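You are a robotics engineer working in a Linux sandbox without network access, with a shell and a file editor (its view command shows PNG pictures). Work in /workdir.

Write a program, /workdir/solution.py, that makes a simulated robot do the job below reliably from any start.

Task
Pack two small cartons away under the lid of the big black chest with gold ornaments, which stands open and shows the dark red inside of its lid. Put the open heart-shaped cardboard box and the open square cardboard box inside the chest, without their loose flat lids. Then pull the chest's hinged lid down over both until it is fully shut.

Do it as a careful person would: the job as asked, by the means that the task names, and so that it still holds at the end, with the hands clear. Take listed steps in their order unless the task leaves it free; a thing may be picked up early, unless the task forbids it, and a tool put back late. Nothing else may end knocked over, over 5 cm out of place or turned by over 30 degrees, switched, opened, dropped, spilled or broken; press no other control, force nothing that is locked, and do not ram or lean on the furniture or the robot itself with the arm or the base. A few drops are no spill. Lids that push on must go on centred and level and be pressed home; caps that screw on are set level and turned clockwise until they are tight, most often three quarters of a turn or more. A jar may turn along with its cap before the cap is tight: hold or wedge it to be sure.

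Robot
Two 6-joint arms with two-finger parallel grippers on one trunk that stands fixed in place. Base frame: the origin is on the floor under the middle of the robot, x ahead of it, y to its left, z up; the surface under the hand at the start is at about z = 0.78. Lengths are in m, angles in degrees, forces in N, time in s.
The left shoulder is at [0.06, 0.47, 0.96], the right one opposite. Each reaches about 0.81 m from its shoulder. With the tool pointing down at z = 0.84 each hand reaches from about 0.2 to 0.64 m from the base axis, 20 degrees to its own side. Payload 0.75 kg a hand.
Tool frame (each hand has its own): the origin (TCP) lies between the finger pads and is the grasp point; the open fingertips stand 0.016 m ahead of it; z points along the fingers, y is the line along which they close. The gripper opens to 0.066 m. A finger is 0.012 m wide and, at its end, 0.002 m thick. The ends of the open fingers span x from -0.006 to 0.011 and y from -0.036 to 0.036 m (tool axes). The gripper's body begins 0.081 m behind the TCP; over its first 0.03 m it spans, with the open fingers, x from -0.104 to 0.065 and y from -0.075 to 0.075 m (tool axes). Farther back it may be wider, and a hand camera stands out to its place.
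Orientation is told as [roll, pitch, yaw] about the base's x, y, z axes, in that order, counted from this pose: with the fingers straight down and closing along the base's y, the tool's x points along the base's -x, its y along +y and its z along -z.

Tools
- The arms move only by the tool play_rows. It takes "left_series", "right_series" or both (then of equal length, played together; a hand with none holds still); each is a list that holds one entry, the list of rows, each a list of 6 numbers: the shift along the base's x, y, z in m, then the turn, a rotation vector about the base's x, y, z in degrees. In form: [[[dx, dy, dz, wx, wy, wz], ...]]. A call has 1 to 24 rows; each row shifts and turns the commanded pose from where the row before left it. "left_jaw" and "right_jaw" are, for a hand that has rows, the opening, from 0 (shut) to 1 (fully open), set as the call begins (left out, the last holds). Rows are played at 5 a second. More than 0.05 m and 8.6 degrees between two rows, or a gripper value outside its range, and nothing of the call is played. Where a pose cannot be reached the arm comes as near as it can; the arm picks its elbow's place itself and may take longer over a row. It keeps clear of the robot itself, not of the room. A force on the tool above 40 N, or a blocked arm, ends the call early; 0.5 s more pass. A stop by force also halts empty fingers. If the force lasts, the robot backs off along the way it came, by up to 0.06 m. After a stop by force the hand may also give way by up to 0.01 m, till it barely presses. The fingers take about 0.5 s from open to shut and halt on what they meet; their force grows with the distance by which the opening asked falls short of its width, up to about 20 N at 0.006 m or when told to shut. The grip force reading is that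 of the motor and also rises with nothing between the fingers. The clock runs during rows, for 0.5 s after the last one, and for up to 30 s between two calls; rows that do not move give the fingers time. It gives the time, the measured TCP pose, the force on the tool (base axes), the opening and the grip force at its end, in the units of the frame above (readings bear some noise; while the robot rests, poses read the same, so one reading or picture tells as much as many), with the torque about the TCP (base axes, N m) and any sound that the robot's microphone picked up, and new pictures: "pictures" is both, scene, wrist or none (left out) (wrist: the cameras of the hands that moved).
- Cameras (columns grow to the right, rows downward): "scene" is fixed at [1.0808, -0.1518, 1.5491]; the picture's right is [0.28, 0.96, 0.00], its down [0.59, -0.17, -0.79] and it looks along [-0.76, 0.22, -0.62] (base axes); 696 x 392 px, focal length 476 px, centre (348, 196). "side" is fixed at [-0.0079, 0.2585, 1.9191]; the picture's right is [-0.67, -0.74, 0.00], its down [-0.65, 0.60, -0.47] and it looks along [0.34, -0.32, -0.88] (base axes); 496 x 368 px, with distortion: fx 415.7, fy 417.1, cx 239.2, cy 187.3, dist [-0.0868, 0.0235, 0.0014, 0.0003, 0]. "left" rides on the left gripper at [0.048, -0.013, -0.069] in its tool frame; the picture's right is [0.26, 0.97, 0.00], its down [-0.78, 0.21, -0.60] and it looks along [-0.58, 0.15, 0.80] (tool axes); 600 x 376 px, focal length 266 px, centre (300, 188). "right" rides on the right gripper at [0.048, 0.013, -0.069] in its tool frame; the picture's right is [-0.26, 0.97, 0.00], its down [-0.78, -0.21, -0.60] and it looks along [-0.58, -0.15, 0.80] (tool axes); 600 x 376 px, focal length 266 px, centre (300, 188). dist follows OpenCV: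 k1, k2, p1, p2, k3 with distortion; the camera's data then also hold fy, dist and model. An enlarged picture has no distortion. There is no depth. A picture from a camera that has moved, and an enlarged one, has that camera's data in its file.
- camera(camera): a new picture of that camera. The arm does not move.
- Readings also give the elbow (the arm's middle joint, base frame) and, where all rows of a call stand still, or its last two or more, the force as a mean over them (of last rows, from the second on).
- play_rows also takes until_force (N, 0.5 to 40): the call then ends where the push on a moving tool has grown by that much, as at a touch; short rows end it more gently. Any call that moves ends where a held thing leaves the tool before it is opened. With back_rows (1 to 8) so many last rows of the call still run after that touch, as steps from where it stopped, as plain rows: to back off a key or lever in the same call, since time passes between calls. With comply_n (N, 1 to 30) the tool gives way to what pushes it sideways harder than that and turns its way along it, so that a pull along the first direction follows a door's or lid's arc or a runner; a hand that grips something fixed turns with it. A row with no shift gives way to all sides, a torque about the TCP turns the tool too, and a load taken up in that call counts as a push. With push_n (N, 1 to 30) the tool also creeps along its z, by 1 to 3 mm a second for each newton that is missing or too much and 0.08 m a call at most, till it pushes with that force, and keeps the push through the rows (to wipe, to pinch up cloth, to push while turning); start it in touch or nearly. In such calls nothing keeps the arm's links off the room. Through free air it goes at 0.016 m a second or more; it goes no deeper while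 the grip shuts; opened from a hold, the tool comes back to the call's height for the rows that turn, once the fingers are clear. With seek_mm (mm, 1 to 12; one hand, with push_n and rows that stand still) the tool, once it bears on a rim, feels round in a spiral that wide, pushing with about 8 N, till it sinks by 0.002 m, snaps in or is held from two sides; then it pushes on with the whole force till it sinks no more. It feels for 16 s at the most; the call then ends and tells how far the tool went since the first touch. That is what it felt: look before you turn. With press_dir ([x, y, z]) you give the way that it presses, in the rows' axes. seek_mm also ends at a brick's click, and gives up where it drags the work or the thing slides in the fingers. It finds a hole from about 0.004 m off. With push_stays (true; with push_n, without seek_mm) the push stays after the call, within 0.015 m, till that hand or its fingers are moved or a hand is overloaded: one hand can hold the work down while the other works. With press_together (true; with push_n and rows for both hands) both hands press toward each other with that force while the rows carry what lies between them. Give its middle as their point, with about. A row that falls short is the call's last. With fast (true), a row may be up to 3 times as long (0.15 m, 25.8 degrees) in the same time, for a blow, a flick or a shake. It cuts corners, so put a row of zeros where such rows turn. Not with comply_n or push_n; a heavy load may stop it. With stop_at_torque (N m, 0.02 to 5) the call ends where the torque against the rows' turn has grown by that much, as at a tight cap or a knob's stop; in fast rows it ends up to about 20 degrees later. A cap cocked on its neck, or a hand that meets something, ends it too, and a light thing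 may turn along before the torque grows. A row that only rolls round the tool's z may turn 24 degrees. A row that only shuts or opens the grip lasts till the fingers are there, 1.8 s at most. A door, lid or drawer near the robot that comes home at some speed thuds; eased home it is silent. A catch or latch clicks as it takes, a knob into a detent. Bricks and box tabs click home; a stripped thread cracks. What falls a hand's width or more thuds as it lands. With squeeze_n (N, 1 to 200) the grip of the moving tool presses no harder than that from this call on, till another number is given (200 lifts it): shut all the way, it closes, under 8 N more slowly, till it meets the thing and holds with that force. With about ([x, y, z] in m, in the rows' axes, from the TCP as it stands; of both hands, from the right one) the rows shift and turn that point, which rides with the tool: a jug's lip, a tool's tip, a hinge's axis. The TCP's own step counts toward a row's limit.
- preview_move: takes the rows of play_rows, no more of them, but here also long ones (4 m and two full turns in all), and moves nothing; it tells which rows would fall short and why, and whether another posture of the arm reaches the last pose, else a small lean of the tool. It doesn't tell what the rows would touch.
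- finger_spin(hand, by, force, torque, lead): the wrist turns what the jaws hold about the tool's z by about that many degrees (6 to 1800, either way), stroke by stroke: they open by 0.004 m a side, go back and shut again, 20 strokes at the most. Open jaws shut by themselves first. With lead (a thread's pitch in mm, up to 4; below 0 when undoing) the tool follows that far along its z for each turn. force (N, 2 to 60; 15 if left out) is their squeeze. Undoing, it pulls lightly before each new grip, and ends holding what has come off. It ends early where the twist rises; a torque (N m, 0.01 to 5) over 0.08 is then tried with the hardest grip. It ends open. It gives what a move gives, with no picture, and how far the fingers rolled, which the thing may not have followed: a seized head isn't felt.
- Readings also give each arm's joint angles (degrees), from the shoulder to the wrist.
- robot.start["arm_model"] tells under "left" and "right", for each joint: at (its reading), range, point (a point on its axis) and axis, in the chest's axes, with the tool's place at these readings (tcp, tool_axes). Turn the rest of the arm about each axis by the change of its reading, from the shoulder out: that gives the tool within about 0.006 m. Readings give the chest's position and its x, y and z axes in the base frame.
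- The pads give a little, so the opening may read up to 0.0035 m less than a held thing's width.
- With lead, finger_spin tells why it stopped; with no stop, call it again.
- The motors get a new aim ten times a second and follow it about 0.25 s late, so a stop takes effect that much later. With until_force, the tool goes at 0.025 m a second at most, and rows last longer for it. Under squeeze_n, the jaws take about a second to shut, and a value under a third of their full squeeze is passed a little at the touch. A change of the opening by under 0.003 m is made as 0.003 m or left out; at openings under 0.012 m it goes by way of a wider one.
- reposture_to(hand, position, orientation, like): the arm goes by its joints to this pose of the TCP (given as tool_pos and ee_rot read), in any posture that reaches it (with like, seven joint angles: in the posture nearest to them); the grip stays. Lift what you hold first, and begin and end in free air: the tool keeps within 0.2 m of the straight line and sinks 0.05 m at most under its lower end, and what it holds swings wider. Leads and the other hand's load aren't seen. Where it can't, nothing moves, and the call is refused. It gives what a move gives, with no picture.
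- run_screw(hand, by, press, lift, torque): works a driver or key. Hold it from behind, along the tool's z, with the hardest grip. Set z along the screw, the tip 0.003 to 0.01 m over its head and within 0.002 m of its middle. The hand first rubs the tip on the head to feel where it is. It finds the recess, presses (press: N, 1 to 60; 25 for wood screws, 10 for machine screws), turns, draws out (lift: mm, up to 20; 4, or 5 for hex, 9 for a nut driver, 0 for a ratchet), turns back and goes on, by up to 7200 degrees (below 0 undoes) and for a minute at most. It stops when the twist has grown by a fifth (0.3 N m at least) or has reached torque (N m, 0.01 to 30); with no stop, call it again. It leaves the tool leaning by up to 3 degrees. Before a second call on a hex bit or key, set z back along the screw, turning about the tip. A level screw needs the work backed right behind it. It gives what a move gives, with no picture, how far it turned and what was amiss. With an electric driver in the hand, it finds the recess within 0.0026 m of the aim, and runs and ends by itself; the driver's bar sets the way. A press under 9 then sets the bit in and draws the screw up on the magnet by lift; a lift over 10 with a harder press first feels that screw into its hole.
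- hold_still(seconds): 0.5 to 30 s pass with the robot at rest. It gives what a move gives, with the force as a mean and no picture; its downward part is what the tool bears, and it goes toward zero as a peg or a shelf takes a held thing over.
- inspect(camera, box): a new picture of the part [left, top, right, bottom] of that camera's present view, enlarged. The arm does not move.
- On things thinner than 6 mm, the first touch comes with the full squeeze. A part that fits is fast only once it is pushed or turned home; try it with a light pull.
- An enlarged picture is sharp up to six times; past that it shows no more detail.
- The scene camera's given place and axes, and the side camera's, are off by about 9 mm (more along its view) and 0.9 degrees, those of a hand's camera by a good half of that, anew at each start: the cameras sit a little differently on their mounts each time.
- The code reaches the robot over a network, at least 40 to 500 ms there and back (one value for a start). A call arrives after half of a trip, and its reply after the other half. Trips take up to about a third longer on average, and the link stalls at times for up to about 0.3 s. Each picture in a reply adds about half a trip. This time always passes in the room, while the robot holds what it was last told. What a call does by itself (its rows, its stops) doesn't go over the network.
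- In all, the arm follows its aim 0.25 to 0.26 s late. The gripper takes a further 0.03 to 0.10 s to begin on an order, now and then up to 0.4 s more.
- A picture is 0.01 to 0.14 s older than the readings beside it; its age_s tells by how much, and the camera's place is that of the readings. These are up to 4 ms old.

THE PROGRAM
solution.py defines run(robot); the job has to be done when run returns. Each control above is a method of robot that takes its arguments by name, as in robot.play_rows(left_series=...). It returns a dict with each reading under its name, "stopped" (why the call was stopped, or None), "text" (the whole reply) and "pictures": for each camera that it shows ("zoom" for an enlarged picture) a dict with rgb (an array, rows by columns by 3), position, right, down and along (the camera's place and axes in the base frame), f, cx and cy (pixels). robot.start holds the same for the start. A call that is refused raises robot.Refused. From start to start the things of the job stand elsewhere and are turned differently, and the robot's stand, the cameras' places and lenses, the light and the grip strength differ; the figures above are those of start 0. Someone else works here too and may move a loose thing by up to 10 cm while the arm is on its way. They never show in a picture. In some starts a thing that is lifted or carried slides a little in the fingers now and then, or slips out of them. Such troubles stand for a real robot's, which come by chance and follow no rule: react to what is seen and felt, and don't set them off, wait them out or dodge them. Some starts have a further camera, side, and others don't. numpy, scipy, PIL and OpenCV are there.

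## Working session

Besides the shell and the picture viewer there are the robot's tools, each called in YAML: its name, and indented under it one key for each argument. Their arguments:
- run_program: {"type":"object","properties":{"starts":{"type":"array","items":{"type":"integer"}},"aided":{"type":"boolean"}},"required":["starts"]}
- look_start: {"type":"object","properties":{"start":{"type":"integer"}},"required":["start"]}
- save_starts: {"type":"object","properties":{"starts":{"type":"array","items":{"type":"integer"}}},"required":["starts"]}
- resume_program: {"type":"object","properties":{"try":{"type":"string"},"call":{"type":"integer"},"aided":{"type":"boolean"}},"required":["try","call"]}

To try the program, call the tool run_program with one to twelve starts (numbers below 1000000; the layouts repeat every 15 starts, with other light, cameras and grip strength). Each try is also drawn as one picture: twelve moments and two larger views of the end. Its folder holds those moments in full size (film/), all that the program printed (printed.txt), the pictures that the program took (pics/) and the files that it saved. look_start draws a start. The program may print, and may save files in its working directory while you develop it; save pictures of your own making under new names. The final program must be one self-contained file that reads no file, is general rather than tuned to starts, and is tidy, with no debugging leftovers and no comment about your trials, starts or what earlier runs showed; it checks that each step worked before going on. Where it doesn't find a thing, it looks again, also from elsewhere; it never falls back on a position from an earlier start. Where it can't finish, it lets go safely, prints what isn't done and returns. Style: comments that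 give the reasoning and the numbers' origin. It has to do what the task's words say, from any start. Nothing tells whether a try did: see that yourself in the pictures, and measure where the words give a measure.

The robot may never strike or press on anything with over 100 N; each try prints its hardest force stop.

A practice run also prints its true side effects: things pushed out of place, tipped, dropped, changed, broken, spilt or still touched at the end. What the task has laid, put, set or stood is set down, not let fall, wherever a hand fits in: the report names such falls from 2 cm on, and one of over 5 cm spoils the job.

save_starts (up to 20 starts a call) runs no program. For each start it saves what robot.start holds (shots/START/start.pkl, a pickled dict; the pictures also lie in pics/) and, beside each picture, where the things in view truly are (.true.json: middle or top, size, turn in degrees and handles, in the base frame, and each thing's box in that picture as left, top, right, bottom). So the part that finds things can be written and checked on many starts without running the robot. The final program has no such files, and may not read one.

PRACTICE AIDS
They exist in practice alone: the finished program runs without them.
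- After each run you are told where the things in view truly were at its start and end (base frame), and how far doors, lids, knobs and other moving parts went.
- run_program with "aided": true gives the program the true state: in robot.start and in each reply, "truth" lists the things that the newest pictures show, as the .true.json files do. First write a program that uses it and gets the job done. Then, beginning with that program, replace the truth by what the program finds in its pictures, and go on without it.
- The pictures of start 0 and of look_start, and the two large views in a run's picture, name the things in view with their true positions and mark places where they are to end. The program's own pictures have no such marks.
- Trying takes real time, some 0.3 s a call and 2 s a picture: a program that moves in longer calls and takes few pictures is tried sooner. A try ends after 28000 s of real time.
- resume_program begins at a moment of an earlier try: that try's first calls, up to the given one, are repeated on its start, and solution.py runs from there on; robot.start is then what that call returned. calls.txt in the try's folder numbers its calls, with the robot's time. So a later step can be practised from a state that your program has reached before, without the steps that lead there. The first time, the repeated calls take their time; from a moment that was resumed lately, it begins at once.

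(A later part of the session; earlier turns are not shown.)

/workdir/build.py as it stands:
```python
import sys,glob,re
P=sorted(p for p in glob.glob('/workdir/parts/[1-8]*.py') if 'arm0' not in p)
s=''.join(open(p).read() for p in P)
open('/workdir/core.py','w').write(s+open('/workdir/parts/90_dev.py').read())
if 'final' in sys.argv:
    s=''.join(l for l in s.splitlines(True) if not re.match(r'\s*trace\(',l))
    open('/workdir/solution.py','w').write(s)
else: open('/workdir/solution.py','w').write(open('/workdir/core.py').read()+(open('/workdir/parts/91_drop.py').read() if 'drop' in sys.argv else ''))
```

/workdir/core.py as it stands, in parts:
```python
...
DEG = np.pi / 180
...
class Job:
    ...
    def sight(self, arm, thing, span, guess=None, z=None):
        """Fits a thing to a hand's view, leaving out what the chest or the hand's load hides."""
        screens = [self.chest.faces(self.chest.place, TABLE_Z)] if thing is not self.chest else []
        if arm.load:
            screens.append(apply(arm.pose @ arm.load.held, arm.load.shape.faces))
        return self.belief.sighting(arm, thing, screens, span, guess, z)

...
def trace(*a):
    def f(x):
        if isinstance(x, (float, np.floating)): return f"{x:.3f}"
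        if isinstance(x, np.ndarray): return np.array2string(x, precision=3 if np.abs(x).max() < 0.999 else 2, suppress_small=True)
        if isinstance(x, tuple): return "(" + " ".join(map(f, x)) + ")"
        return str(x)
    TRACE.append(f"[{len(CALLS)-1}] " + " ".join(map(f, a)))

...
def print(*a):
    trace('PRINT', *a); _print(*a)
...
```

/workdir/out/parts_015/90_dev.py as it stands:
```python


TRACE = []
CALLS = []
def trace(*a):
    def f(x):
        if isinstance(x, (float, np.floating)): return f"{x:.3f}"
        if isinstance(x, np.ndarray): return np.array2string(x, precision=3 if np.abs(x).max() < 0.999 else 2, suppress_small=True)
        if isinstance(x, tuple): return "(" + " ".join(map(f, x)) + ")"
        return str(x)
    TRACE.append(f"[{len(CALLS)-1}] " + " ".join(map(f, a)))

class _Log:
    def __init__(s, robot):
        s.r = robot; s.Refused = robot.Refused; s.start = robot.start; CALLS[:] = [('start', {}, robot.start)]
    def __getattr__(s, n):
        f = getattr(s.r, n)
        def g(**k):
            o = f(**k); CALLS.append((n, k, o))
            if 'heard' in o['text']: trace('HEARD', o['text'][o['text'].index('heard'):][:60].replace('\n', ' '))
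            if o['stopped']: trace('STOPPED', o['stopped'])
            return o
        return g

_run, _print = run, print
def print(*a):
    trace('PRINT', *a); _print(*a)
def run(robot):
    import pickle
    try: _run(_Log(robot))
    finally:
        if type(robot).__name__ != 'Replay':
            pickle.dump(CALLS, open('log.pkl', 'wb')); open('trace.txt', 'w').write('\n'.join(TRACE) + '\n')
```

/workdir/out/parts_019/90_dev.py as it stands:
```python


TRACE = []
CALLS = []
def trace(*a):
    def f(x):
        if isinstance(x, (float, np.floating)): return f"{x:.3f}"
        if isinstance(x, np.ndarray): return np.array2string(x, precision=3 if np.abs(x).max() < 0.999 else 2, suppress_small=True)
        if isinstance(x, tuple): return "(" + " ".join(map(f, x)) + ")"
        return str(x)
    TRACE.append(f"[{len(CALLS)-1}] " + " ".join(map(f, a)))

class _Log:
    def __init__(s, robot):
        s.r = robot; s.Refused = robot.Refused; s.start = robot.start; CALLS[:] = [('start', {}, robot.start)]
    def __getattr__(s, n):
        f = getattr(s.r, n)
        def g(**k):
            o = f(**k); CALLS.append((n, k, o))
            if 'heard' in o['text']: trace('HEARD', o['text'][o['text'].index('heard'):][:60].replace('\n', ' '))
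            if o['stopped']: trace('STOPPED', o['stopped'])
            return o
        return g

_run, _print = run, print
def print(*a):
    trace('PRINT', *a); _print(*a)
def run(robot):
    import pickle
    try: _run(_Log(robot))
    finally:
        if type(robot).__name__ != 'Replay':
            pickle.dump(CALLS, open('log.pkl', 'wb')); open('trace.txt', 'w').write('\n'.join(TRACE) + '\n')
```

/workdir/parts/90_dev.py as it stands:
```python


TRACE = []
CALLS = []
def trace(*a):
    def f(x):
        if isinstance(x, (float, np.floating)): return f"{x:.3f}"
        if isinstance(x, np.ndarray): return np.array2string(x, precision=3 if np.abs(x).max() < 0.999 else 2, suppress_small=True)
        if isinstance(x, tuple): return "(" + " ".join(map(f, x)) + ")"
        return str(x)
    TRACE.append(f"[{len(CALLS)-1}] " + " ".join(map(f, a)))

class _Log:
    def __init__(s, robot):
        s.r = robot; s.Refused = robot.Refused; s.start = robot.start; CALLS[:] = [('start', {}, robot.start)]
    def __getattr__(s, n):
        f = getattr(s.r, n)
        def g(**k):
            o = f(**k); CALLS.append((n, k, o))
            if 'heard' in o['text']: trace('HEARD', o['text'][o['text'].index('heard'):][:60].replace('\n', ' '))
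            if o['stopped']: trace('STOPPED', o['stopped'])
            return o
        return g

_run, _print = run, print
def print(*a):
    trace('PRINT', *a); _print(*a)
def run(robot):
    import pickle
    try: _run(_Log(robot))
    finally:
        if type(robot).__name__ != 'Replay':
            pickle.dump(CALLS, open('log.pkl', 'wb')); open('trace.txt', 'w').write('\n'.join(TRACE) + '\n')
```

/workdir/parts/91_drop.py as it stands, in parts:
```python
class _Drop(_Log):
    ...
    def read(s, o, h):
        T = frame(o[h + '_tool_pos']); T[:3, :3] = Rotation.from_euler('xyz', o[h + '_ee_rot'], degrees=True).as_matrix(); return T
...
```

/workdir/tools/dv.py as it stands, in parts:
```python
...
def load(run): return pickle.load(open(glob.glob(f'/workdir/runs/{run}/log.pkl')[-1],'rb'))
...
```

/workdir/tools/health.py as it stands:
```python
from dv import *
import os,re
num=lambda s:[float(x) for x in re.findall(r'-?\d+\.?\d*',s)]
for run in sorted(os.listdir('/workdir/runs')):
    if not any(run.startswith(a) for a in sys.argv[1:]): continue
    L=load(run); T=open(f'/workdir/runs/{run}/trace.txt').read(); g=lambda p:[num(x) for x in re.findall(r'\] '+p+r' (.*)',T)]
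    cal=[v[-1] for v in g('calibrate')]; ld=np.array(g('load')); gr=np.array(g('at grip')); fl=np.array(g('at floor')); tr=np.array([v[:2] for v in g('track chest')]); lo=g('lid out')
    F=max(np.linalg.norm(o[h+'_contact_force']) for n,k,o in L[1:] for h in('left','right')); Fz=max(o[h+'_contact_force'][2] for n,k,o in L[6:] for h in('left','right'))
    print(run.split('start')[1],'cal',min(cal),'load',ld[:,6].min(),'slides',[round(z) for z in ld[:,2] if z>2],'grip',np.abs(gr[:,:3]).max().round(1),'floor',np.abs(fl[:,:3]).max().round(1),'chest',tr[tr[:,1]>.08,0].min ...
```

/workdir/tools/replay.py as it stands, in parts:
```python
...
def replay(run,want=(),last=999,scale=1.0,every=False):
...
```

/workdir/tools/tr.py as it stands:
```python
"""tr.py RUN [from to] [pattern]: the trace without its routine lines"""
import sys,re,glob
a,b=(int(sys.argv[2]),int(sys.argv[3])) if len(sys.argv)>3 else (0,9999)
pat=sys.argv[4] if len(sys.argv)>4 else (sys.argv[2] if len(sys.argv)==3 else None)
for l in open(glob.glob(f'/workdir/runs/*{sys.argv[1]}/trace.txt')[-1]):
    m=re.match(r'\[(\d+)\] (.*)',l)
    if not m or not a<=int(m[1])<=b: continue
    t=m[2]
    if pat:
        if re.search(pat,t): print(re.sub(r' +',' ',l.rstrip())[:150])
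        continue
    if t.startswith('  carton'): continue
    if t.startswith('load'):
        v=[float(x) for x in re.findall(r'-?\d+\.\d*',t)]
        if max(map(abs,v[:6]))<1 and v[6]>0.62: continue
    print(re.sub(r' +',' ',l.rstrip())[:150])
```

run_program:
  starts: [1007,2023,3039,4055,5071,6087,7103,8119,9135,10151,11167,12183]

```text
start 1007: the program ran to its end; ended at 337 s after 132 calls; force stops 0; side effects: none; picture: runs/023_start1007/film.png
truly, at the start (base frame, m): heart box middle [0.482, 0.259, 0.794], turned -119.0 degrees; black chest top [0.42, 0.05, 0.786], turned -90.0 degrees; square box middle [0.481, -0.159, 0.797], turned -94.0 degrees; black chest lid middle [0.558, 0.05, 0.973], turned to 100.0 degrees (shut 0.0, open 100.0); blank film middle [0.365, -0.56, 0.78], its own corners [[0.47, -0.412, 0.78], [0.26, -0.412, 0.78], [0.26, -0.708, 0.78], [0.47, -0.709, 0.78]], 100% lying open; black chest middle [0.42, 0.05, 0.83], turned -90.0 degrees; power key middle [0.55, -0.582, 0.831], slid to -0.0 (shut 0.0, open 0.002)
truly, at the end (base frame, m): heart box middle [0.39, 0.102, 0.8], turned 165.0 degrees; square box middle [0.424, 0.001, 0.803], turned -89.0 degrees; black chest lid middle [0.42, 0.05, 0.904], turned to -0.0 degrees (shut 0.0, open 100.0); blank film middle [0.365, -0.56, 0.78], its own corners [[0.47, -0.412, 0.78], [0.26, -0.412, 0.78], [0.26, -0.708, 0.78], [0.47, -0.709, 0.78]], 100% lying open; power key middle [0.55, -0.582, 0.831], slid to -0.0 (shut 0.0, open 0.002); ink pad middle [0.54, 0.375, 0.787], turned -90.0 degrees; palette middle [0.55, 0.545, 0.786], turned -87.0 degrees
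truly, parts that move: black chest lid turns from 0 (shut) to 100 (open) degrees: 100 at the start, -0 to 100 on the way, -0 at the end; power key slides from 0 (shut) to 2 (open) mm: -0 at the start, -0 to -0 on the way, -0 at the end; plant spray bottle trigger turns from 0 (shut) to 20 (open) degrees: -0 at the start, -0 to -0 on the way, -0 at the end; printer tray slides from 0 (shut) to 348 (open) mm: 0 at the start, 0 to 0 on the way, 0 at the end
Both boxes stand in the chest.
The lid is shut.

start 2023: the program ran to its end; ended at 352 s after 151 calls; force stops 0; side effects: none; picture: runs/023_start2023/film.png
truly, at the start (base frame, m): heart box middle [0.418, 0.266, 0.794], turned 128.0 degrees; black chest top [0.42, 0.0, 0.786], turned -90.0 degrees; square box middle [0.406, -0.274, 0.797], turned -168.0 degrees; black chest lid middle [0.558, 0.0, 0.973], turned to 100.0 degrees (shut 0.0, open 100.0); black chest middle [0.42, 0.0, 0.83], turned -90.0 degrees
truly, at the end (base frame, m): heart box middle [0.446, 0.054, 0.8], turned -150.0 degrees; square box middle [0.391, -0.032, 0.803], turned -105.0 degrees; black chest lid middle [0.42, 0.0, 0.904], turned to -0.0 degrees (shut 0.0, open 100.0); blank film middle [0.365, -0.61, 0.78], its own corners [[0.47, -0.462, 0.78], [0.26, -0.462, 0.78], [0.26, -0.759, 0.78], [0.47, -0.759, 0.78]], 100% lying open; palette middle [0.55, 0.495, 0.786], turned -88.0 degrees; power key middle [0.55, -0.633, 0.831], slid to -0.0 (shut 0.0, open 0.002); ink pad middle [0.54, 0.325, 0.787], turned -90.0 degrees
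truly, parts that move: black chest lid turns from 0 (shut) to 100 (open) degrees: 100 at the start, -0 to 100 on the way, -0 at the end; power key slides from 0 (shut) to 2 (open) mm: -0 at the start, -0 to -0 on the way, -0 at the end; plant spray bottle trigger turns from 0 (shut) to 20 (open) degrees: -0 at the start, -0 to -0 on the way, -0 at the end; printer tray slides from 0 (shut) to 348 (open) mm: 0 at the start, 0 to 0 on the way, 0 at the end; clean key slides from 0 (shut) to 2 (open) mm: -0 at the start, -0 to -0 on the way, -0 at the end; print key slides from 0 (shut) to 2 (open) mm: -0 at the start, -0 to -0 on the way, -0 at the end
Setback: the square box is no longer where it was.
Both boxes stand in the chest.
The lid is shut.

start 3039: the program ran to its end; ended at 294 s after 145 calls; force stops 0; side effects: none; picture: runs/023_start3039/film.png
truly, at the start (base frame, m): heart box middle [0.435, 0.223, 0.794], turned -28.0 degrees; black chest top [0.42, -0.05, 0.786], turned -90.0 degrees; square box middle [0.311, -0.255, 0.797], turned -82.0 degrees; black chest lid middle [0.558, -0.05, 0.973], turned to 100.0 degrees (shut 0.0, open 100.0); black chest middle [0.42, -0.05, 0.83], turned -90.0 degrees
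truly, at the end (base frame, m): heart box middle [0.447, -0.006, 0.8], turned -30.0 degrees; black chest top [0.42, -0.05, 0.786], turned -90.0 degrees; square box middle [0.425, -0.085, 0.803], turned -121.0 degrees; black chest lid middle [0.42, -0.05, 0.904], turned to -0.0 degrees (shut 0.0, open 100.0); blank film middle [0.365, -0.66, 0.78], its own corners [[0.47, -0.512, 0.78], [0.26, -0.512, 0.78], [0.26, -0.809, 0.78], [0.47, -0.809, 0.78]], 100% lying open; palette middle [0.55, 0.445, 0.786], turned -88.0 degrees; jar lid middle [0.55, 0.595, 0.787], turned -90.0 degrees
truly, parts that move: black chest lid turns from 0 (shut) to 100 (open) degrees: 100 at the start, -0 to 100 on the way, -0 at the end; plant spray bottle trigger turns from 0 (shut) to 20 (open) degrees: -0 at the start, -0 to -0 on the way, -0 at the end; printer tray slides from 0 (shut) to 348 (open) mm: 0 at the start, 0 to 0 on the way, 0 at the end; printer lid turns from 0 (shut) to 105 (open) degrees: -0 at the start, -0 to -0 on the way, -0 at the end; lamp arm turns from 0 (shut) to 80 (open) degrees: 0 at the start, 0 to 0 on the way, 0 at the end
Setback: the square box is no longer where it was.
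Both boxes stand in the chest.
The lid is shut.

start 4055: the program ran to its end; ended at 267 s after 130 calls; force stops 0; side effects: none; picture: runs/023_start4055/film.png
truly, at the start (base frame, m): heart box middle [0.48, 0.283, 0.794], turned 126.0 degrees; black chest top [0.42, 0.1, 0.786], turned -90.0 degrees; square box middle [0.321, -0.155, 0.797], turned 28.0 degrees; black chest lid middle [0.558, 0.1, 0.973], turned to 100.0 degrees (shut 0.0, open 100.0); blank film middle [0.365, -0.51, 0.78], its own corners [[0.47, -0.362, 0.78], [0.26, -0.362, 0.78], [0.26, -0.658, 0.78], [0.47, -0.659, 0.78]], 100% lying open; black chest middle [0.42, 0.1, 0.83], turned -90.0 degrees; power key middle [0.55, -0.532, 0.831], slid to -0.0 (shut 0.0, open 0.002)
truly, at the end (base frame, m): heart box middle [0.445, 0.152, 0.8], turned -151.0 degrees; square box middle [0.424, 0.063, 0.803], turned 0.0 degrees; black chest lid middle [0.421, 0.098, 0.904], turned to -0.0 degrees (shut 0.0, open 100.0); blank film middle [0.365, -0.51, 0.78], its own corners [[0.47, -0.362, 0.78], [0.26, -0.362, 0.78], [0.26, -0.658, 0.78], [0.47, -0.659, 0.78]], 100% lying open; power key middle [0.55, -0.532, 0.831], slid to -0.0 (shut 0.0, open 0.002); ink pad middle [0.54, 0.425, 0.787], turned -90.0 degrees
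truly, parts that move: black chest lid turns from 0 (shut) to 100 (open) degrees: 100 at the start, -0 to 100 on the way, -0 at the end; power key slides from 0 (shut) to 2 (open) mm: -0 at the start, -0 to -0 on the way, -0 at the end; printer tray slides from 0 (shut) to 348 (open) mm: 0 at the start, 0 to 0 on the way, 0 at the end; print key slides from 0 (shut) to 2 (open) mm: -0 at the start, -0 to -0 on the way, -0 at the end; plant spray bottle trigger turns from 0 (shut) to 20 (open) degrees: -0 at the start, -0 to -0 on the way, -0 at the end
Both boxes stand in the chest.
The lid is shut.

start 5071: the program ran to its end; ended at 327 s after 131 calls; force stops 0; side effects: none; picture: runs/023_start5071/film.png
truly, at the start (base frame, m): heart box middle [0.351, 0.254, 0.794], turned -45.0 degrees; black chest top [0.42, 0.0, 0.786], turned -90.0 degrees; square box middle [0.465, -0.21, 0.797], turned 38.0 degrees; black chest lid middle [0.558, 0.0, 0.973], turned to 100.0 degrees (shut 0.0, open 100.0); black chest middle [0.42, 0.0, 0.83], turned -90.0 degrees
truly, at the end (base frame, m): heart box middle [0.445, 0.042, 0.8], turned -31.0 degrees; square box middle [0.387, -0.036, 0.803], turned 165.0 degrees; black chest lid middle [0.42, 0.0, 0.904], turned to -0.0 degrees (shut 0.0, open 100.0); blank film middle [0.365, -0.61, 0.78], its own corners [[0.47, -0.462, 0.78], [0.26, -0.462, 0.78], [0.26, -0.759, 0.78], [0.47, -0.759, 0.78]], 100% lying open; palette middle [0.55, 0.495, 0.786], turned -88.0 degrees; ink pad middle [0.54, 0.325, 0.787], turned -90.0 degrees; power key middle [0.55, -0.633, 0.831], slid to -0.0 (shut 0.0, open 0.002)
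truly, parts that move: black chest lid turns from 0 (shut) to 100 (open) degrees: 100 at the start, -0 to 100 on the way, -0 at the end; power key slides from 0 (shut) to 2 (open) mm: -0 at the start, -0 to -0 on the way, -0 at the end; plant spray bottle trigger turns from 0 (shut) to 20 (open) degrees: -0 at the start, -0 to -0 on the way, -0 at the end; printer tray slides from 0 (shut) to 348 (open) mm: 0 at the start, 0 to 0 on the way, 0 at the end
Both boxes stand in the chest.
The lid is shut.

start 6087: the program ran to its end; ended at 300 s after 142 calls; force stops 0; side effects: none; picture: runs/023_start6087/film.png
truly, at the start (base frame, m): heart box middle [0.415, 0.301, 0.794], turned -149.0 degrees; black chest top [0.47, 0.05, 0.786], turned -90.0 degrees; square box middle [0.521, -0.177, 0.797], turned -54.0 degrees; black chest lid middle [0.608, 0.05, 0.973], turned to 100.0 degrees (shut 0.0, open 100.0); blank film middle [0.415, -0.56, 0.78], its own corners [[0.52, -0.412, 0.78], [0.31, -0.412, 0.78], [0.31, -0.708, 0.78], [0.52, -0.709, 0.78]], 100% lying open; black chest middle [0.47, 0.05, 0.83], turned -90.0 degrees
truly, at the end (base frame, m): heart box middle [0.495, 0.095, 0.8], turned -30.0 degrees; black chest top [0.47, 0.05, 0.786], turned -90.0 degrees; square box middle [0.463, 0.002, 0.803], turned -89.0 degrees; black chest lid middle [0.47, 0.05, 0.904], turned to -0.0 degrees (shut 0.0, open 100.0); blank film middle [0.415, -0.56, 0.78], its own corners [[0.52, -0.412, 0.78], [0.31, -0.412, 0.78], [0.31, -0.708, 0.78], [0.52, -0.709, 0.78]], 100% lying open
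truly, parts that move: black chest lid turns from 0 (shut) to 100 (open) degrees: 100 at the start, -0 to 100 on the way, -0 at the end; plant spray bottle trigger turns from 0 (shut) to 20 (open) degrees: -0 at the start, -0 to -0 on the way, -0 at the end; printer tray slides from 0 (shut) to 348 (open) mm: 0 at the start, 0 to 0 on the way, 0 at the end; power key slides from 0 (shut) to 2 (open) mm: -0 at the start, -0 to -0 on the way, -0 at the end
Both boxes stand in the chest.
The lid is shut.

start 7103: the program ran to its end; ended at 319 s after 128 calls; force stops 0; side effects: none; picture: runs/023_start7103/film.png
truly, at the start (base frame, m): heart box middle [0.366, 0.23, 0.794], turned -176.0 degrees; black chest top [0.42, 0.0, 0.786], turned -90.0 degrees; square box middle [0.435, -0.188, 0.797], turned -134.0 degrees; black chest lid middle [0.558, 0.0, 0.973], turned to 100.0 degrees (shut 0.0, open 100.0); black chest middle [0.42, 0.0, 0.83], turned -90.0 degrees
truly, at the end (base frame, m): heart box middle [0.41, 0.054, 0.8], turned -150.0 degrees; black chest top [0.42, 0.0, 0.786], turned -90.0 degrees; square box middle [0.436, -0.036, 0.803], turned 150.0 degrees; black chest lid middle [0.42, 0.0, 0.904], turned to -0.0 degrees (shut 0.0, open 100.0); blank film middle [0.365, -0.61, 0.78], its own corners [[0.47, -0.462, 0.78], [0.26, -0.462, 0.78], [0.26, -0.758, 0.78], [0.47, -0.759, 0.78]], 100% lying open; power key middle [0.55, -0.632, 0.831], slid to -0.0 (shut 0.0, open 0.002); palette middle [0.55, 0.495, 0.786], turned -87.0 degrees; ink pad middle [0.54, 0.325, 0.787], turned -90.0 degrees
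truly, parts that move: black chest lid turns from 0 (shut) to 100 (open) degrees: 100 at the start, -0 to 100 on the way, -0 at the end; power key slides from 0 (shut) to 2 (open) mm: -0 at the start, -0 to -0 on the way, -0 at the end; printer tray slides from 0 (shut) to 348 (open) mm: 0 at the start, 0 to 0 on the way, 0 at the end; printer lid turns from 0 (shut) to 105 (open) degrees: -0 at the start, -0 to -0 on the way, -0 at the end; lamp arm turns from 0 (shut) to 80 (open) degrees: 0 at the start, 0 to 0 on the way, 0 at the end
Both boxes stand in the chest.
The lid is shut.

start 8119: the program ran to its end; ended at 310 s after 136 calls; force stops 0; side effects: none; picture: runs/023_start8119/film.png
truly, at the start (base frame, m): heart box middle [0.481, 0.249, 0.794], turned 164.0 degrees; black chest top [0.47, -0.05, 0.786], turned -90.0 degrees; square box middle [0.439, -0.335, 0.797], turned -80.0 degrees; black chest lid middle [0.608, -0.05, 0.973], turned to 100.0 degrees (shut 0.0, open 100.0); black chest middle [0.47, -0.05, 0.83], turned -90.0 degrees
truly, at the end (base frame, m): heart box middle [0.446, 0.003, 0.8], turned -150.0 degrees; black chest top [0.47, -0.05, 0.786], turned -90.0 degrees; square box middle [0.497, -0.074, 0.803], turned -45.0 degrees; black chest lid middle [0.47, -0.05, 0.904], turned to -0.0 degrees (shut 0.0, open 100.0); blank film middle [0.415, -0.66, 0.78], its own corners [[0.52, -0.512, 0.78], [0.31, -0.512, 0.78], [0.31, -0.808, 0.78], [0.52, -0.809, 0.78]], 100% lying open
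truly, parts that move: black chest lid turns from 0 (shut) to 100 (open) degrees: 100 at the start, -0 to 100 on the way, -0 at the end; printer tray slides from 0 (shut) to 348 (open) mm: 0 at the start, 0 to 0 on the way, 0 at the end; plant spray bottle trigger turns from 0 (shut) to 20 (open) degrees: -0 at the start, -0 to -0 on the way, -0 at the end; power key slides from 0 (shut) to 2 (open) mm: -0 at the start, -0 to -0 on the way, -0 at the end; print key slides from 0 (shut) to 2 (open) mm: -0 at the start, -0 to -0 on the way, -0 at the end; print head slides from 0 (shut) to 210 (open) mm: 0 at the start, 0 to 0 on the way, 0 at the end; printer lid turns from 0 (shut) to 105 (open) degrees: -0 at the start, -0 to -0 on the way, -0 at the end; lamp arm turns from 0 (shut) to 80 (open) degrees: 0 at the start, 0 to 0 on the way, 0 at the end
Both boxes stand in the chest.
The lid is shut.

start 9135: the program ran to its end; ended at 304 s after 134 calls; force stops 0; side effects: none; picture: runs/023_start9135/film.png
truly, at the start (base frame, m): heart box middle [0.373, 0.155, 0.794], turned 76.0 degrees; black chest top [0.42, -0.05, 0.786], turned -90.0 degrees; square box middle [0.482, -0.262, 0.797], turned 107.0 degrees; black chest lid middle [0.558, -0.05, 0.973], turned to 100.0 degrees (shut 0.0, open 100.0); black chest middle [0.42, -0.05, 0.83], turned -90.0 degrees
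truly, at the end (base frame, m): heart box middle [0.444, 0.003, 0.8], turned -150.0 degrees; black chest top [0.42, -0.05, 0.786], turned -90.0 degrees; square box middle [0.386, -0.085, 0.803], turned 165.0 degrees; black chest lid middle [0.42, -0.05, 0.904], turned to -0.0 degrees (shut 0.0, open 100.0); blank film middle [0.365, -0.66, 0.78], its own corners [[0.47, -0.512, 0.78], [0.26, -0.512, 0.78], [0.26, -0.808, 0.78], [0.47, -0.809, 0.78]], 100% lying open; palette middle [0.55, 0.445, 0.786], turned -87.0 degrees
truly, parts that move: black chest lid turns from 0 (shut) to 100 (open) degrees: 100 at the start, -0 to 100 on the way, -0 at the end; plant spray bottle trigger turns from 0 (shut) to 20 (open) degrees: -0 at the start, -0 to -0 on the way, -0 at the end; printer tray slides from 0 (shut) to 348 (open) mm: 0 at the start, 0 to 0 on the way, 0 at the end; power key slides from 0 (shut) to 2 (open) mm: -0 at the start, -0 to -0 on the way, -0 at the end; lamp switch turns from -11 (shut) to 11 (open) degrees: 11 at the start, 11 to 11 on the way, 11 at the end; lamp arm turns from 0 (shut) to 80 (open) degrees: 0 at the start, 0 to 0 on the way, 0 at the end
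Both boxes stand in the chest.
The lid is shut.

start 10151: the program ran to its end; ended at 279 s after 131 calls; force stops 0; side effects: none; picture: runs/023_start10151/film.png
truly, at the start (base frame, m): heart box middle [0.437, 0.262, 0.794], turned 76.0 degrees; black chest top [0.42, 0.0, 0.786], turned -90.0 degrees; square box middle [0.346, -0.282, 0.797], turned 33.0 degrees; black chest lid middle [0.558, 0.0, 0.973], turned to 100.0 degrees (shut 0.0, open 100.0); black chest middle [0.42, 0.0, 0.83], turned -90.0 degrees
truly, at the end (base frame, m): heart box middle [0.444, 0.054, 0.8], turned -150.0 degrees; square box middle [0.422, -0.05, 0.803], turned 89.0 degrees; black chest lid middle [0.42, 0.0, 0.904], turned to -0.0 degrees (shut 0.0, open 100.0); blank film middle [0.365, -0.61, 0.78], its own corners [[0.47, -0.462, 0.78], [0.26, -0.462, 0.78], [0.26, -0.758, 0.78], [0.47, -0.759, 0.78]], 100% lying open; palette middle [0.55, 0.495, 0.786], turned -87.0 degrees; power key middle [0.55, -0.632, 0.831], slid to -0.0 (shut 0.0, open 0.002); ink pad middle [0.54, 0.325, 0.787], turned -90.0 degrees
truly, parts that move: black chest lid turns from 0 (shut) to 100 (open) degrees: 100 at the start, -0 to 100 on the way, -0 at the end; power key slides from 0 (shut) to 2 (open) mm: -0 at the start, -0 to -0 on the way, -0 at the end; plant spray bottle trigger turns from 0 (shut) to 20 (open) degrees: -0 at the start, -0 to -0 on the way, -0 at the end; printer tray slides from 0 (shut) to 348 (open) mm: 0 at the start, 0 to 0 on the way, 0 at the end
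Both boxes stand in the chest.
The lid is shut.

start 11167: the program ran to its end; ended at 292 s after 128 calls; force stops 0; side effects: none; picture: runs/023_start11167/film.png
truly, at the start (base frame, m): heart box middle [0.407, 0.304, 0.794], turned 140.0 degrees; black chest top [0.42, 0.0, 0.786], turned -90.0 degrees; square box middle [0.42, -0.281, 0.797], turned 180.0 degrees; black chest lid middle [0.558, 0.0, 0.973], turned to 100.0 degrees (shut 0.0, open 100.0); blank film middle [0.365, -0.61, 0.78], its own corners [[0.47, -0.462, 0.78], [0.26, -0.462, 0.78], [0.26, -0.758, 0.78], [0.47, -0.759, 0.78]], 100% lying open; power key middle [0.55, -0.632, 0.831], slid to -0.0 (shut 0.0, open 0.002)
truly, at the end (base frame, m): heart box middle [0.446, 0.049, 0.8], turned -151.0 degrees; black chest top [0.42, 0.001, 0.786], turned -90.0 degrees; square box middle [0.46, -0.049, 0.803], turned -180.0 degrees; black chest lid middle [0.42, 0.001, 0.904], turned to -0.0 degrees (shut 0.0, open 100.0); blank film middle [0.365, -0.61, 0.78], its own corners [[0.47, -0.462, 0.78], [0.26, -0.462, 0.78], [0.26, -0.758, 0.78], [0.47, -0.759, 0.78]], 100% lying open; power key middle [0.55, -0.632, 0.831], slid to -0.0 (shut 0.0, open 0.002); palette middle [0.55, 0.495, 0.786], turned -87.0 degrees; ink pad middle [0.54, 0.325, 0.787], turned -90.0 degrees
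truly, parts that move: black chest lid turns from 0 (shut) to 100 (open) degrees: 100 at the start, -0 to 100 on the way, -0 at the end; power key slides from 0 (shut) to 2 (open) mm: -0 at the start, -0 to -0 on the way, -0 at the end; plant spray bottle trigger turns from 0 (shut) to 20 (open) degrees: -0 at the start, -0 to -0 on the way, -0 at the end; printer tray slides from 0 (shut) to 348 (open) mm: 0 at the start, 0 to 0 on the way, 0 at the end; lamp arm turns from 0 (shut) to 80 (open) degrees: 0 at the start, 0 to 0 on the way, 0 at the end
Both boxes stand in the chest.
The lid is shut.

start 12183: the program ran to its end; ended at 270 s after 131 calls; force stops 0; side effects: none; picture: runs/023_start12183/film.png
truly, at the start (base frame, m): heart box middle [0.41, 0.207, 0.794], turned 176.0 degrees; black chest top [0.42, 0.0, 0.786], turned -90.0 degrees; square box middle [0.401, -0.259, 0.797], turned -33.0 degrees; black chest lid middle [0.558, 0.0, 0.973], turned to 100.0 degrees (shut 0.0, open 100.0); black chest middle [0.42, 0.0, 0.83], turned -90.0 degrees
truly, at the end (base frame, m): heart box middle [0.446, 0.047, 0.8], turned -151.0 degrees; black chest top [0.421, -0.002, 0.786], turned -90.0 degrees; square box middle [0.425, -0.052, 0.803], turned 1.0 degrees; black chest lid middle [0.421, -0.002, 0.904], turned to -0.0 degrees (shut 0.0, open 100.0); blank film middle [0.365, -0.61, 0.78], its own corners [[0.47, -0.462, 0.78], [0.26, -0.462, 0.78], [0.26, -0.759, 0.78], [0.47, -0.759, 0.78]], 100% lying open; palette middle [0.55, 0.495, 0.786], turned -88.0 degrees; power key middle [0.55, -0.633, 0.831], slid to -0.0 (shut 0.0, open 0.002); ink pad middle [0.54, 0.325, 0.787], turned -90.0 degrees
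truly, parts that move: black chest lid turns from 0 (shut) to 100 (open) degrees: 100 at the start, -0 to 100 on the way, -0 at the end; power key slides from 0 (shut) to 2 (open) mm: -0 at the start, -0 to -0 on the way, -0 at the end; plant spray bottle trigger turns from 0 (shut) to 20 (open) degrees: -0 at the start, -0 to -0 on the way, -0 at the end; printer tray slides from 0 (shut) to 348 (open) mm: 0 at the start, 0 to 0 on the way, 0 at the end
Both boxes stand in the chest.
The lid is shut.
```

```bash
cd /workdir && python tools/health.py 023; cat tools/slides.py | head -30; for r in 023_start8119 023_start1007; do python tools/tr.py $r "plan|placing|at floor" | cut -c1-110; done
```

```text
1007 cal 0.902 load 0.654 slides [] grip 1.3 floor 1.6 chest 0.544 0.799 F 35 10.0 plan [8, 8] room 0.03 out -7 thud 1
10151 cal 0.92 load 0.679 slides [] grip 1.2 floor 1.6 chest 0.645 0.73 F 34 7.4 plan [6, 7] room 0.035 out -7 thud 1
11167 cal 0.938 load 0.745 slides [] grip 0.5 floor 1.1 chest 0.65 0.65 F 31 6.6 plan [6, 8] room 0.029 out -6 thud 1
12183 cal 0.918 load 0.701 slides [5, 2] grip 1.2 floor 0.8 chest 0.65 0.717 F 31 10.1 plan [6, 10] room 0.036 out -2 thud 1
2023 cal 0.887 load 0.681 slides [] grip 0.5 floor 1.6 chest 0.589 0.667 F 33 7.3 plan [6, 10] room 0.033 out -2 thud 1
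3039 cal 0.877 load 0.628 slides [7] grip 0.7 floor 1.5 chest 0.623 0.681 F 38 7.5 plan [3, 9] room 0.034 out -4 thud 1
4055 cal 0.934 load 0.682 slides [4] grip 1.4 floor 1.2 chest 0.61 0.814 F 37 7.7 plan [7, -4] room 0.033 out -7 thud 1
5071 cal 0.911 load 0.647 slides [] grip 0.9 floor 1.2 chest 0.572 0.718 F 30 8.8 plan [6, 10] room 0.035 out -4 thud 1
6087 cal 0.909 load 0.536 slides [] grip 2.1 floor 2.1 chest 0.52 0.748 F 37 13.3 plan [5, 0] room 0.034 out -5 thud 1
7103 cal 0.866 load 0.726 slides [5, 3] grip 0.9 floor 1.4 chest 0.595 0.595 F 33 9.4 plan [9, 8] room 0.037 out -3 thud 1
8119 cal 0.93 load 0.726 slides [3] grip 4.0 floor 1.1 chest 0.663 0.765 F 36 9.0 plan [-4, 11] room 0.026 out -5 thud 1
9135 cal 0.912 load 0.723 slides [] grip 1.2 floor 1.1 chest 0.679 0.744 F 36 12.0 plan [2, 10] room 0.031 out -5 thud 1
from dv import *
from grab import grab
import core; from core import *
class R: pass
for run in sys.argv[1:]:
    G=grab(run); L=load(run); r=R(); r.start=L[0][2]; J=Job(r); last=None; first=None
    for (c,h),o in sorted(G.items()):
        if o['held'] is None: last=None; continue
        a=J.arms[h=='right']; a.mount=o['mount']; a.view=View(o['pic'],o['reading'],o['opening']); a.load=J.cartons[o['held'][0]]
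        if last is None: a.load.held=first=o['held'][1]
        try: J.measure_load(a)
        except Mishap: print(run,c,'lost'); continue
        last=a.load.held; d=last@inverse(first); print(run[-2:],c,h[0],L[c][2]['time'],np.round(d[:3,3]*1000,1),np.round(rotation_of(d)/DEG,1),o['opening'],L[c][2][h+'_finger_force'])
[4] plan left -0.004 [ 0.022 -0.013 0.026] 6.000
[6] plan left -0.004 [ 0.022 -0.013 0.026] 6.000
[29] placing -0.004 [-0.021 0.048 0.006] -150.000
[42] at floor [ 0.46 -0.56 -1.12] [ 0.129 -0.085 0.144]
[53] plan right 0.009 [-0.003 0.035 0.027] 12.000
[55] plan right 0.009 [-0.003 0.035 0.027] 12.000
[75] placing 0.011 [ 0.027 -0.024 0.006] 45.000
[89] at floor [ 0.287 0.486 -0.451] [ 0.098 -0.176 -0.116]
[4] plan left 0.006 [-0.025 -0.009 0.02 ] 12.000
[6] plan left 0.006 [-0.025 -0.009 0.02 ] 12.000
[26] placing 0.008 [-0.033 0.048 0.006] 165.000
[40] at floor [-0.84 0.9 -1.42] [ 0.413 -0.162 -0.034]
[49] plan right 0.006 [-0.035 0. 0.033] 0.000
[51] plan right 0.006 [-0.035 0. 0.033] 0.000
[74] placing 0.008 [ 0.003 -0.048 0.006] 0.000
[88] at floor [-0.55 -0.62 -1.62] [ 0.041 0.297 -0.255]
```

```bash
cd /workdir && python - <<'E'
import glob,re,collections,numpy as np
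S=collections.defaultdict(list)
for f in sorted(glob.glob('runs/02[23]*/trace.txt')+glob.glob('runs/019*/trace.txt')):
    T=[l for l in open(f) if '  carton' not in l and 'HEARD' not in l]; prev=''; lid=False; side=0
    for i,l in enumerate(T):
        m=re.match(r'\[(\d+)\] track chest (\S+) (\S+)',l)
        if 'Both boxes' in l: lid=True
        if m:
            p=T[i-1].split()[1:3]; kind=('lid:' if lid else 'pack:')+p[0]
            if lid:
                side+=1; kind='lid%d'%side
            S[kind].append((float(m[2]),float(m[3]),f.split('/')[1][9:],int(m[1])))
for k,v in S.items():
    v=sorted(x for x in v if x[1]>0.05)
    print(k,len(v),'median',np.median([x[0] for x in v]).round(2),v[:3])
E
```

```text
pack:spot 30 median 0.72 [(0.652, 0.873, '7103', 4), (0.661, 0.848, '88', 4), (0.673, 0.873, '73', 4)]
pack:travel 121 median 0.72 [(0.601, 0.759, '88', 69), (0.613, 0.709, '7103', 51), (0.618, 0.165, '73', 20)]
pack:load 119 median 0.81 [(0.561, 0.127, '75', 31), (0.674, 0.228, '1007', 28), (0.695, 0.165, '87', 80)]
pack:at 60 median 0.8 [(0.645, 0.127, '75', 49), (0.665, 0.278, '81', 49), (0.724, 0.139, '4055', 46)]
lid1 30 median 0.76 [(0.605, 0.785, '7103', 95), (0.67, 0.759, '11167', 96), (0.673, 0.772, '83', 95)]
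lid2 30 median 0.71 [(0.606, 0.544, '7103', 98), (0.649, 0.316, '3039', 115), (0.656, 0.443, '75', 104)]
lid3 30 median 0.71 [(0.615, 0.38, '7103', 102), (0.64, 0.329, '2023', 124), (0.653, 0.304, '5071', 104)]
lid4 30 median 0.64 [(0.52, 0.114, '6087', 127), (0.544, 0.101, '1007', 117), (0.561, 0.051, '76', 115)]
lid5 29 median 0.67 [(0.626, 0.076, '6087', 130), (0.645, 0.215, '10151', 119), (0.647, 0.101, '1007', 120)]
lid6 30 median 0.7 [(0.65, 0.152, '6087', 133), (0.654, 0.203, '91', 121), (0.669, 0.215, '3039', 135)]
lid7 30 median 0.73 [(0.595, 0.329, '7103', 126), (0.64, 0.418, '89', 149), (0.65, 0.418, '11167', 126)]
```

```bash
cd /workdir && python tools/replay.py 023_start7103 95 98 126 4 1.0 >/dev/null 2>&1; python - <<'E'
import sys; sys.path.insert(0,'tools')
from dv import *
import os
for run in sorted(os.listdir('runs')):
    if run[:3] not in('022','023'): continue
    L=load(run); out=[]
    for h in('left','right'):
        rgb=L[4][2]['pictures'][h]['rgb']; im=np.log(rgb.astype(np.float32)+12)
        f,c=(cv2.GaussianBlur(im,(0,0),s) for s in(0.7,2.5))
        r=np.divide(*(np.percentile(np.hypot(*np.gradient(i.mean(2))),99.5) for i in(f,c)))
        out.append(f'{h[0]} ratio {r:.2f} dark {np.percentile(rgb,5):.0f} med {np.median(rgb):.0f}')
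    T=open(f'runs/{run}/trace.txt').read(); import re
    v=[float(x) for x in re.findall(r'track chest (\S+)',T)]
    print(run[9:],*out,np.median(v).round(2))
E
```

```text
80 l ratio 2.37 dark 10 med 39 r ratio 2.56 dark 6 med 35 0.76
81 l ratio 2.27 dark 8 med 51 r ratio 2.45 dark 5 med 37 0.72
82 l ratio 2.42 dark 8 med 43 r ratio 2.46 dark 2 med 26 0.72
83 l ratio 2.53 dark 10 med 50 r ratio 2.89 dark 6 med 43 0.74
84 l ratio 2.41 dark 7 med 37 r ratio 2.46 dark 4 med 40 0.74
85 l ratio 2.44 dark 7 med 45 r ratio 2.43 dark 6 med 42 0.72
86 l ratio 2.36 dark 0 med 38 r ratio 2.45 dark 8 med 46 0.74
87 l ratio 2.49 dark 13 med 54 r ratio 2.19 dark 9 med 48 0.76
88 l ratio 2.26 dark 0 med 24 r ratio 1.95 dark 0 med 29 0.75
89 l ratio 2.33 dark 8 med 33 r ratio 2.31 dark 2 med 26 0.69
90 l ratio 1.87 dark 7 med 40 r ratio 2.38 dark 1 med 29 0.73
91 l ratio 2.53 dark 9 med 40 r ratio 2.37 dark 4 med 31 0.77
1007 l ratio 2.13 dark 10 med 44 r ratio 2.39 dark 6 med 39 0.71
10151 l ratio 2.40 dark 5 med 30 r ratio 2.27 dark 5 med 40 0.76
11167 l ratio 2.36 dark 5 med 32 r ratio 2.75 dark 4 med 30 0.75
12183 l ratio 2.25 dark 7 med 31 r ratio 2.49 dark 4 med 28 0.72
2023 l ratio 2.03 dark 11 med 38 r ratio 2.37 dark 0 med 18 0.71
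3039 l ratio 1.96 dark 8 med 36 r ratio 2.18 dark 5 med 36 0.73
4055 l ratio 2.81 dark 5 med 38 r ratio 2.51 dark 2 med 20 0.78
5071 l ratio 2.03 dark 8 med 37 r ratio 2.88 dark 6 med 36 0.71
6087 l ratio 2.07 dark 1 med 42 r ratio 2.37 dark 8 med 48 0.71
7103 l ratio 2.36 dark 8 med 42 r ratio 1.96 dark 5 med 32 0.69
8119 l ratio 2.24 dark 8 med 43 r ratio 2.57 dark 4 med 40 0.78
9135 l ratio 2.37 dark 5 med 30 r ratio 2.31 dark 3 med 27 0.77
```

View /workdir/out/m1.png

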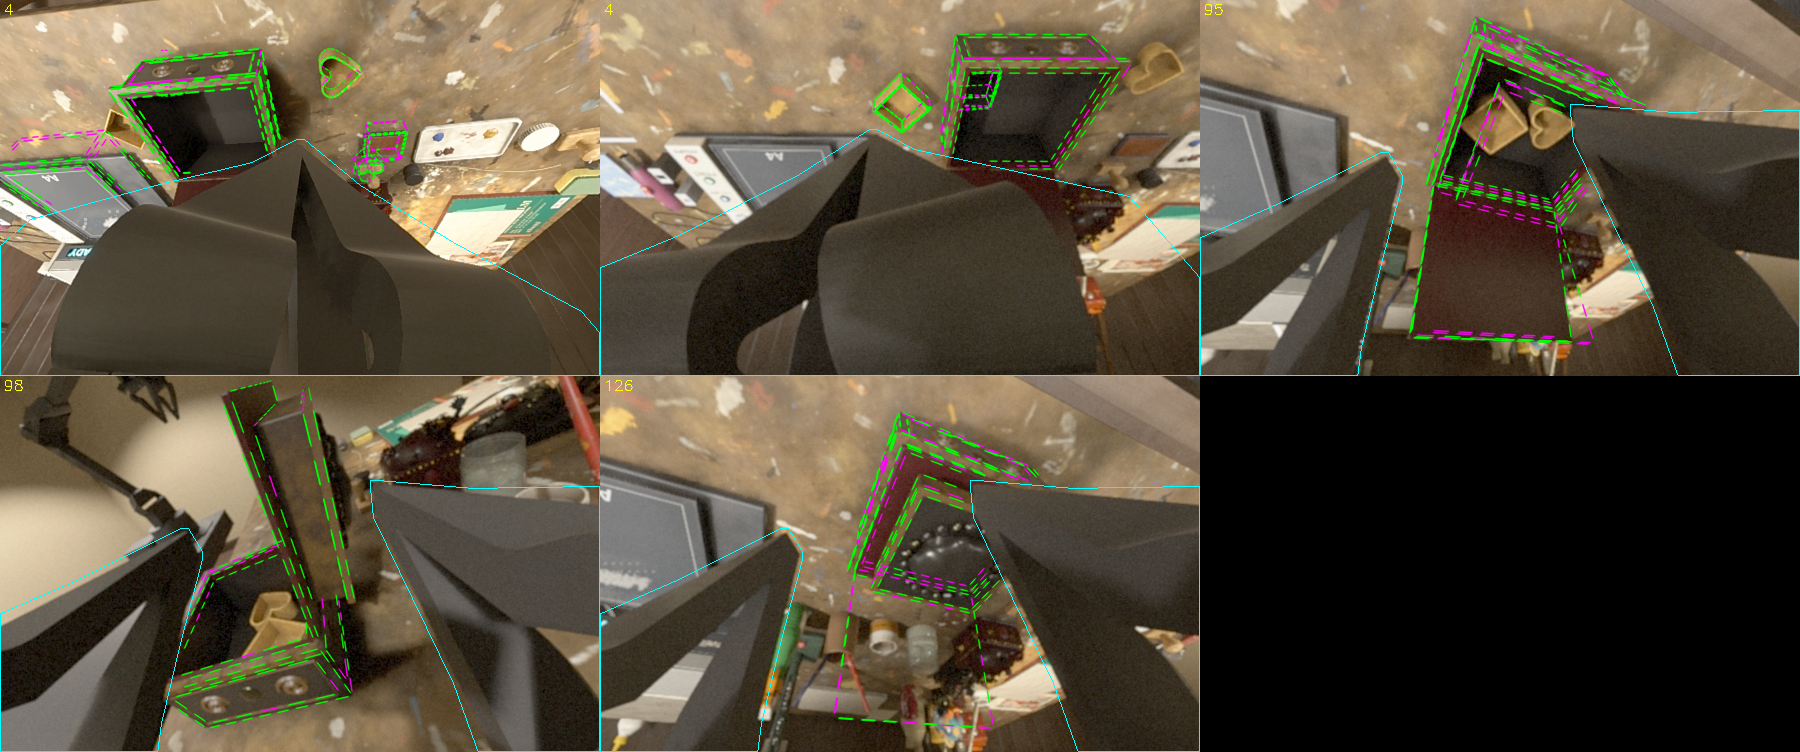

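```bash
cd /workdir && cat > tools/tshut.py <<'E'
from replay import *
import os
from core import *
orig=core.Job.track_chest; out=[]
def spy(s,arm,share=0.2,lid_angles=(np.nan,)):
    if len(lid_angles)==3:
        S=[s.sight(arm,s.chest,60,(np.nan,np.nan,np.nan,a)) for a in lid_angles]
        out.append(' '.join(f'{x.support:.2f}@{x.state[15]/DEG:.0f}' for x in S))
    return orig(s,arm,share,lid_angles)
core.Job.track_chest=spy
for run in sorted(os.listdir('/workdir/runs')):
    if run[:3] in sys.argv[1:]:
        out.clear()
        try: replay(run)
        except Exception as e: out.append(repr(e)[:40])
        print(run[9:],' | '.join(out),flush=True)
E
cd tools && (OMP_NUM_THREADS=1 timeout 560 python tshut.py 022 > ../out/s22.txt & OMP_NUM_THREADS=1 timeout 560 python tshut.py 023 > ../out/s23.txt; wait); cat ../out/s22.txt ../out/s23.txt
```

```text
Traceback (most recent call last):
  File "/workdir/tools/tshut.py", line 16, in <module>
    print(run[9:],' | '.join(out),flush=True)
    ~~~~~^^^^^^^^^^^^^^^^^^^^^^^^^^^^^^^^^^^^
TypeError: print() got an unexpected keyword argument 'flush'
Traceback (most recent call last):
  File "/workdir/tools/tshut.py", line 16, in <module>
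    print(run[9:],' | '.join(out),flush=True)
    ~~~~~^^^^^^^^^^^^^^^^^^^^^^^^^^^^^^^^^^^^
TypeError: print() got an unexpected keyword argument 'flush'
```

```bash
cd /workdir/tools && sed -i 's/^from core import \*/from core import DEG/' tshut.py && (OMP_NUM_THREADS=1 timeout 560 python tshut.py 022 > ../out/s22.txt & OMP_NUM_THREADS=1 timeout 560 python tshut.py 023 > ../out/s23.txt; wait); cat ../out/s22.txt ../out/s23.txt
```

```text
80 0.64@-20 0.72@100 0.79@100 | 0.78@0 0.50@82 0.50@102
81 0.68@-12 0.68@76 0.81@100 | 0.79@0 0.41@77 0.47@98
82 0.53@-1 0.62@86 0.70@101 | 0.67@-0 0.48@76 0.48@97
83 0.50@-1 0.60@95 0.67@101 | 0.69@-0 0.46@81 0.46@99
84 0.60@-15 0.63@80 0.74@101 | 0.69@0 0.49@79 0.44@98
85 0.53@-1 0.67@99 0.69@101 | 0.66@0 0.46@81 0.45@101
86 0.59@-1 0.73@101 0.76@101 | 0.71@0 0.47@74 0.47@97
87 0.66@-11 0.77@100 0.81@101 | 0.81@0 0.52@82 0.53@96
1007 0.63@-20 0.69@100 0.76@100 | 0.80@1 0.52@78 0.53@103
10151 0.58@-17 0.72@101 0.75@101 | 0.73@0 0.50@77 0.53@101
11167 0.49@-17 0.63@96 0.67@101 | 0.65@0 0.44@83 0.44@96
12183 0.58@-2 0.72@100 0.77@101 | 0.72@0 0.47@78 0.51@104
2023 0.52@-2 0.63@89 0.71@101 | 0.67@0 0.45@82 0.43@102
3039 0.56@-1 0.62@80 0.73@101 | 0.68@0 0.48@80 0.43@99
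4055 0.63@-2 0.74@100 0.83@100 | 0.81@-1 0.50@76 0.52@104
5071 0.52@-3 0.67@101 0.72@101 | 0.72@-0 0.48@75 0.50@102
```

```bash
cd /workdir && python build.py final && cp solution.py out/final_a.py && python -c "import solution" && awk 'length>120{print FNR": "length}' solution.py; grep -nEi "trace|pickle|open\(|debug|todo|\btrial|\bstart [0-9]|earlier run|truth" solution.py; wc -l solution.py; sed -n 1,24p solution.py; sed -n '/^# The job/,/^class Job/p' solution.py; tail -50 solution.py
```

```text
1414 solution.py
"""Packs the heart-shaped and the square cardboard box into the black chest and shuts its lid.

The arms' readings are degrees off, so all aiming is done with the hands' own
cameras: wire frames of the chest and the cartons are fitted to their pictures,
and a filter sorts out where the things stand and how far each hand is from
where it is read. Each carton is pinched by one wall, carried over the rim and
set on the chest's floor. Then one hand takes the lid between its open fingers
from the side and lowers it. A look follows every step, and a step that has
not worked is done again.
"""
import itertools
from collections import namedtuple

import cv2
import numpy as np
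from scipy.spatial.transform import Rotation

DEG = np.pi / 180

# ---------------------------------------------------------------------------
# Sizes, in metres. They were measured by fitting wire frames to pictures and
# are good to about a millimetre. Only shapes are known here, no places.
# ---------------------------------------------------------------------------

# The job
# ---------------------------------------------------------------------------

# The part of the table that is searched, as middle and half size: all that the hands reach.
TABLE_AREA = ((0.42, 0.0), (0.22, 0.50))
# How far the fingertips go down a wall, each with what it counts against a plan, as
# clearance. 22 mm stops 3.5 mm short of the heart's floor and outlasts two long
# slides; less is taken only where the hand needs the height over the chest's rim.
HOLDS = ((0.022, 0.0), (0.017, 0.002), (0.012, 0.007))
SHORT_HOLD = 0.008      # with less, one more slide may take the carton out of the fingers
HOPELESS = -0.008       # the merit of a plan that has no clearance left
PINCH_JAW = 0.40        # 26 mm: over 10 mm of room on both sides of a wall
RELEASE_JAW = 0.20      # 13 mm: lets go without the fingers' backs nearing anything
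EMPTY = 0.0004          # shut fingers read 0, and about 1 mm with a wall between their soft pads
CARRY_HEIGHT = 0.14     # of a carton's bottom: 4 cm over the rim, for the arm's sag and a slide

LID_GRIP_RADIUS = 0.15  # from the hinge: good leverage, and still well inside the cap's end at 0.179
LID_PLAY = 0.012        # under the plate while it stands: the lid's 43 mm then lie midway between the fingers
PULL_DEPTH = 0.036      # inside the lid's edge: the cap, which the upper finger pulls, begins 22 mm in
REST_DEPTH = 0.018      # enough for the lower finger to bear the plate, and little to draw out
REST_TILT = 22 * DEG    # the slope of a finger's back, which then lies level over the rim
RIM_GAP = 0.004         # between that finger and the rim
LID_RESTS = (0.0, 80 * DEG, LID_OPEN)   # left alone, the lid is shut or stands above 70 degrees

Plan = namedtuple("Plan", "merit arm grip")


class Job:
        arm.shift_to(*way, step=0.002)
        arm.glide(self.lid_grip(arm, 0, -0.07, REST_TILT, -0.03), 0.02)

    def leave_lid(self, arm):
        """Draws a hand that lies sideways back along its fingers till they are clear of the lid."""
        if arm.pose[2, 2] > -0.6 and self.room(arm, [arm.pose]) < 0.02:
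            arm.move([raised(arm.pose, 0.02) @ frame((0, 0, -0.09))])

    def close_lid(self):
        """Closes the lid with the nearer hand, till a look from above shows it shut."""
        arm = min(self.arms, key=lambda arm: arm.stretch(self.lid_grip(arm, LID_OPEN, PULL_DEPTH, 0, LID_PLAY)))
        for tries_left in (4, 3, 2, 1, 0):
            try:
                self.leave_lid(arm)
                self.inspect_chest(arm, LID_RESTS)
                if self.chest.shut:
                    print("The lid is shut.")
                    return
                if tries_left:
                    self.straddle_lid(arm)
                    self.lower_lid(arm)
            except Mishap as mishap:
                print(f"Setback: {mishap}.")
        raise Mishap("the lid could not be shut")

    def withdraw(self, arm):
        """Sets down what a hand holds and takes it clear of everything."""
        self.leave_lid(arm)
        self.recover(arm)
        self.travel(arm, self.park_pose(arm), jaw=1.0)


def run(robot):
    job = Job(robot)
    try:
        job.calibrate()
        job.survey()
        job.pack_both()
        job.close_lid()
    except (Mishap, robot.Refused) as trouble:
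        print(f"Giving up: {trouble}.")
        for carton in job.cartons:
            if not carton.inside:
                print(f"Not done: the {carton.name} is not known to be in the chest.")
        print("Not done: the lid is not known to be shut.")
    for arm in job.arms:
        try:
            job.withdraw(arm)
        except (Mishap, robot.Refused) as trouble:
            print(f"The {arm.name} hand stays where it is: {trouble}.")
```

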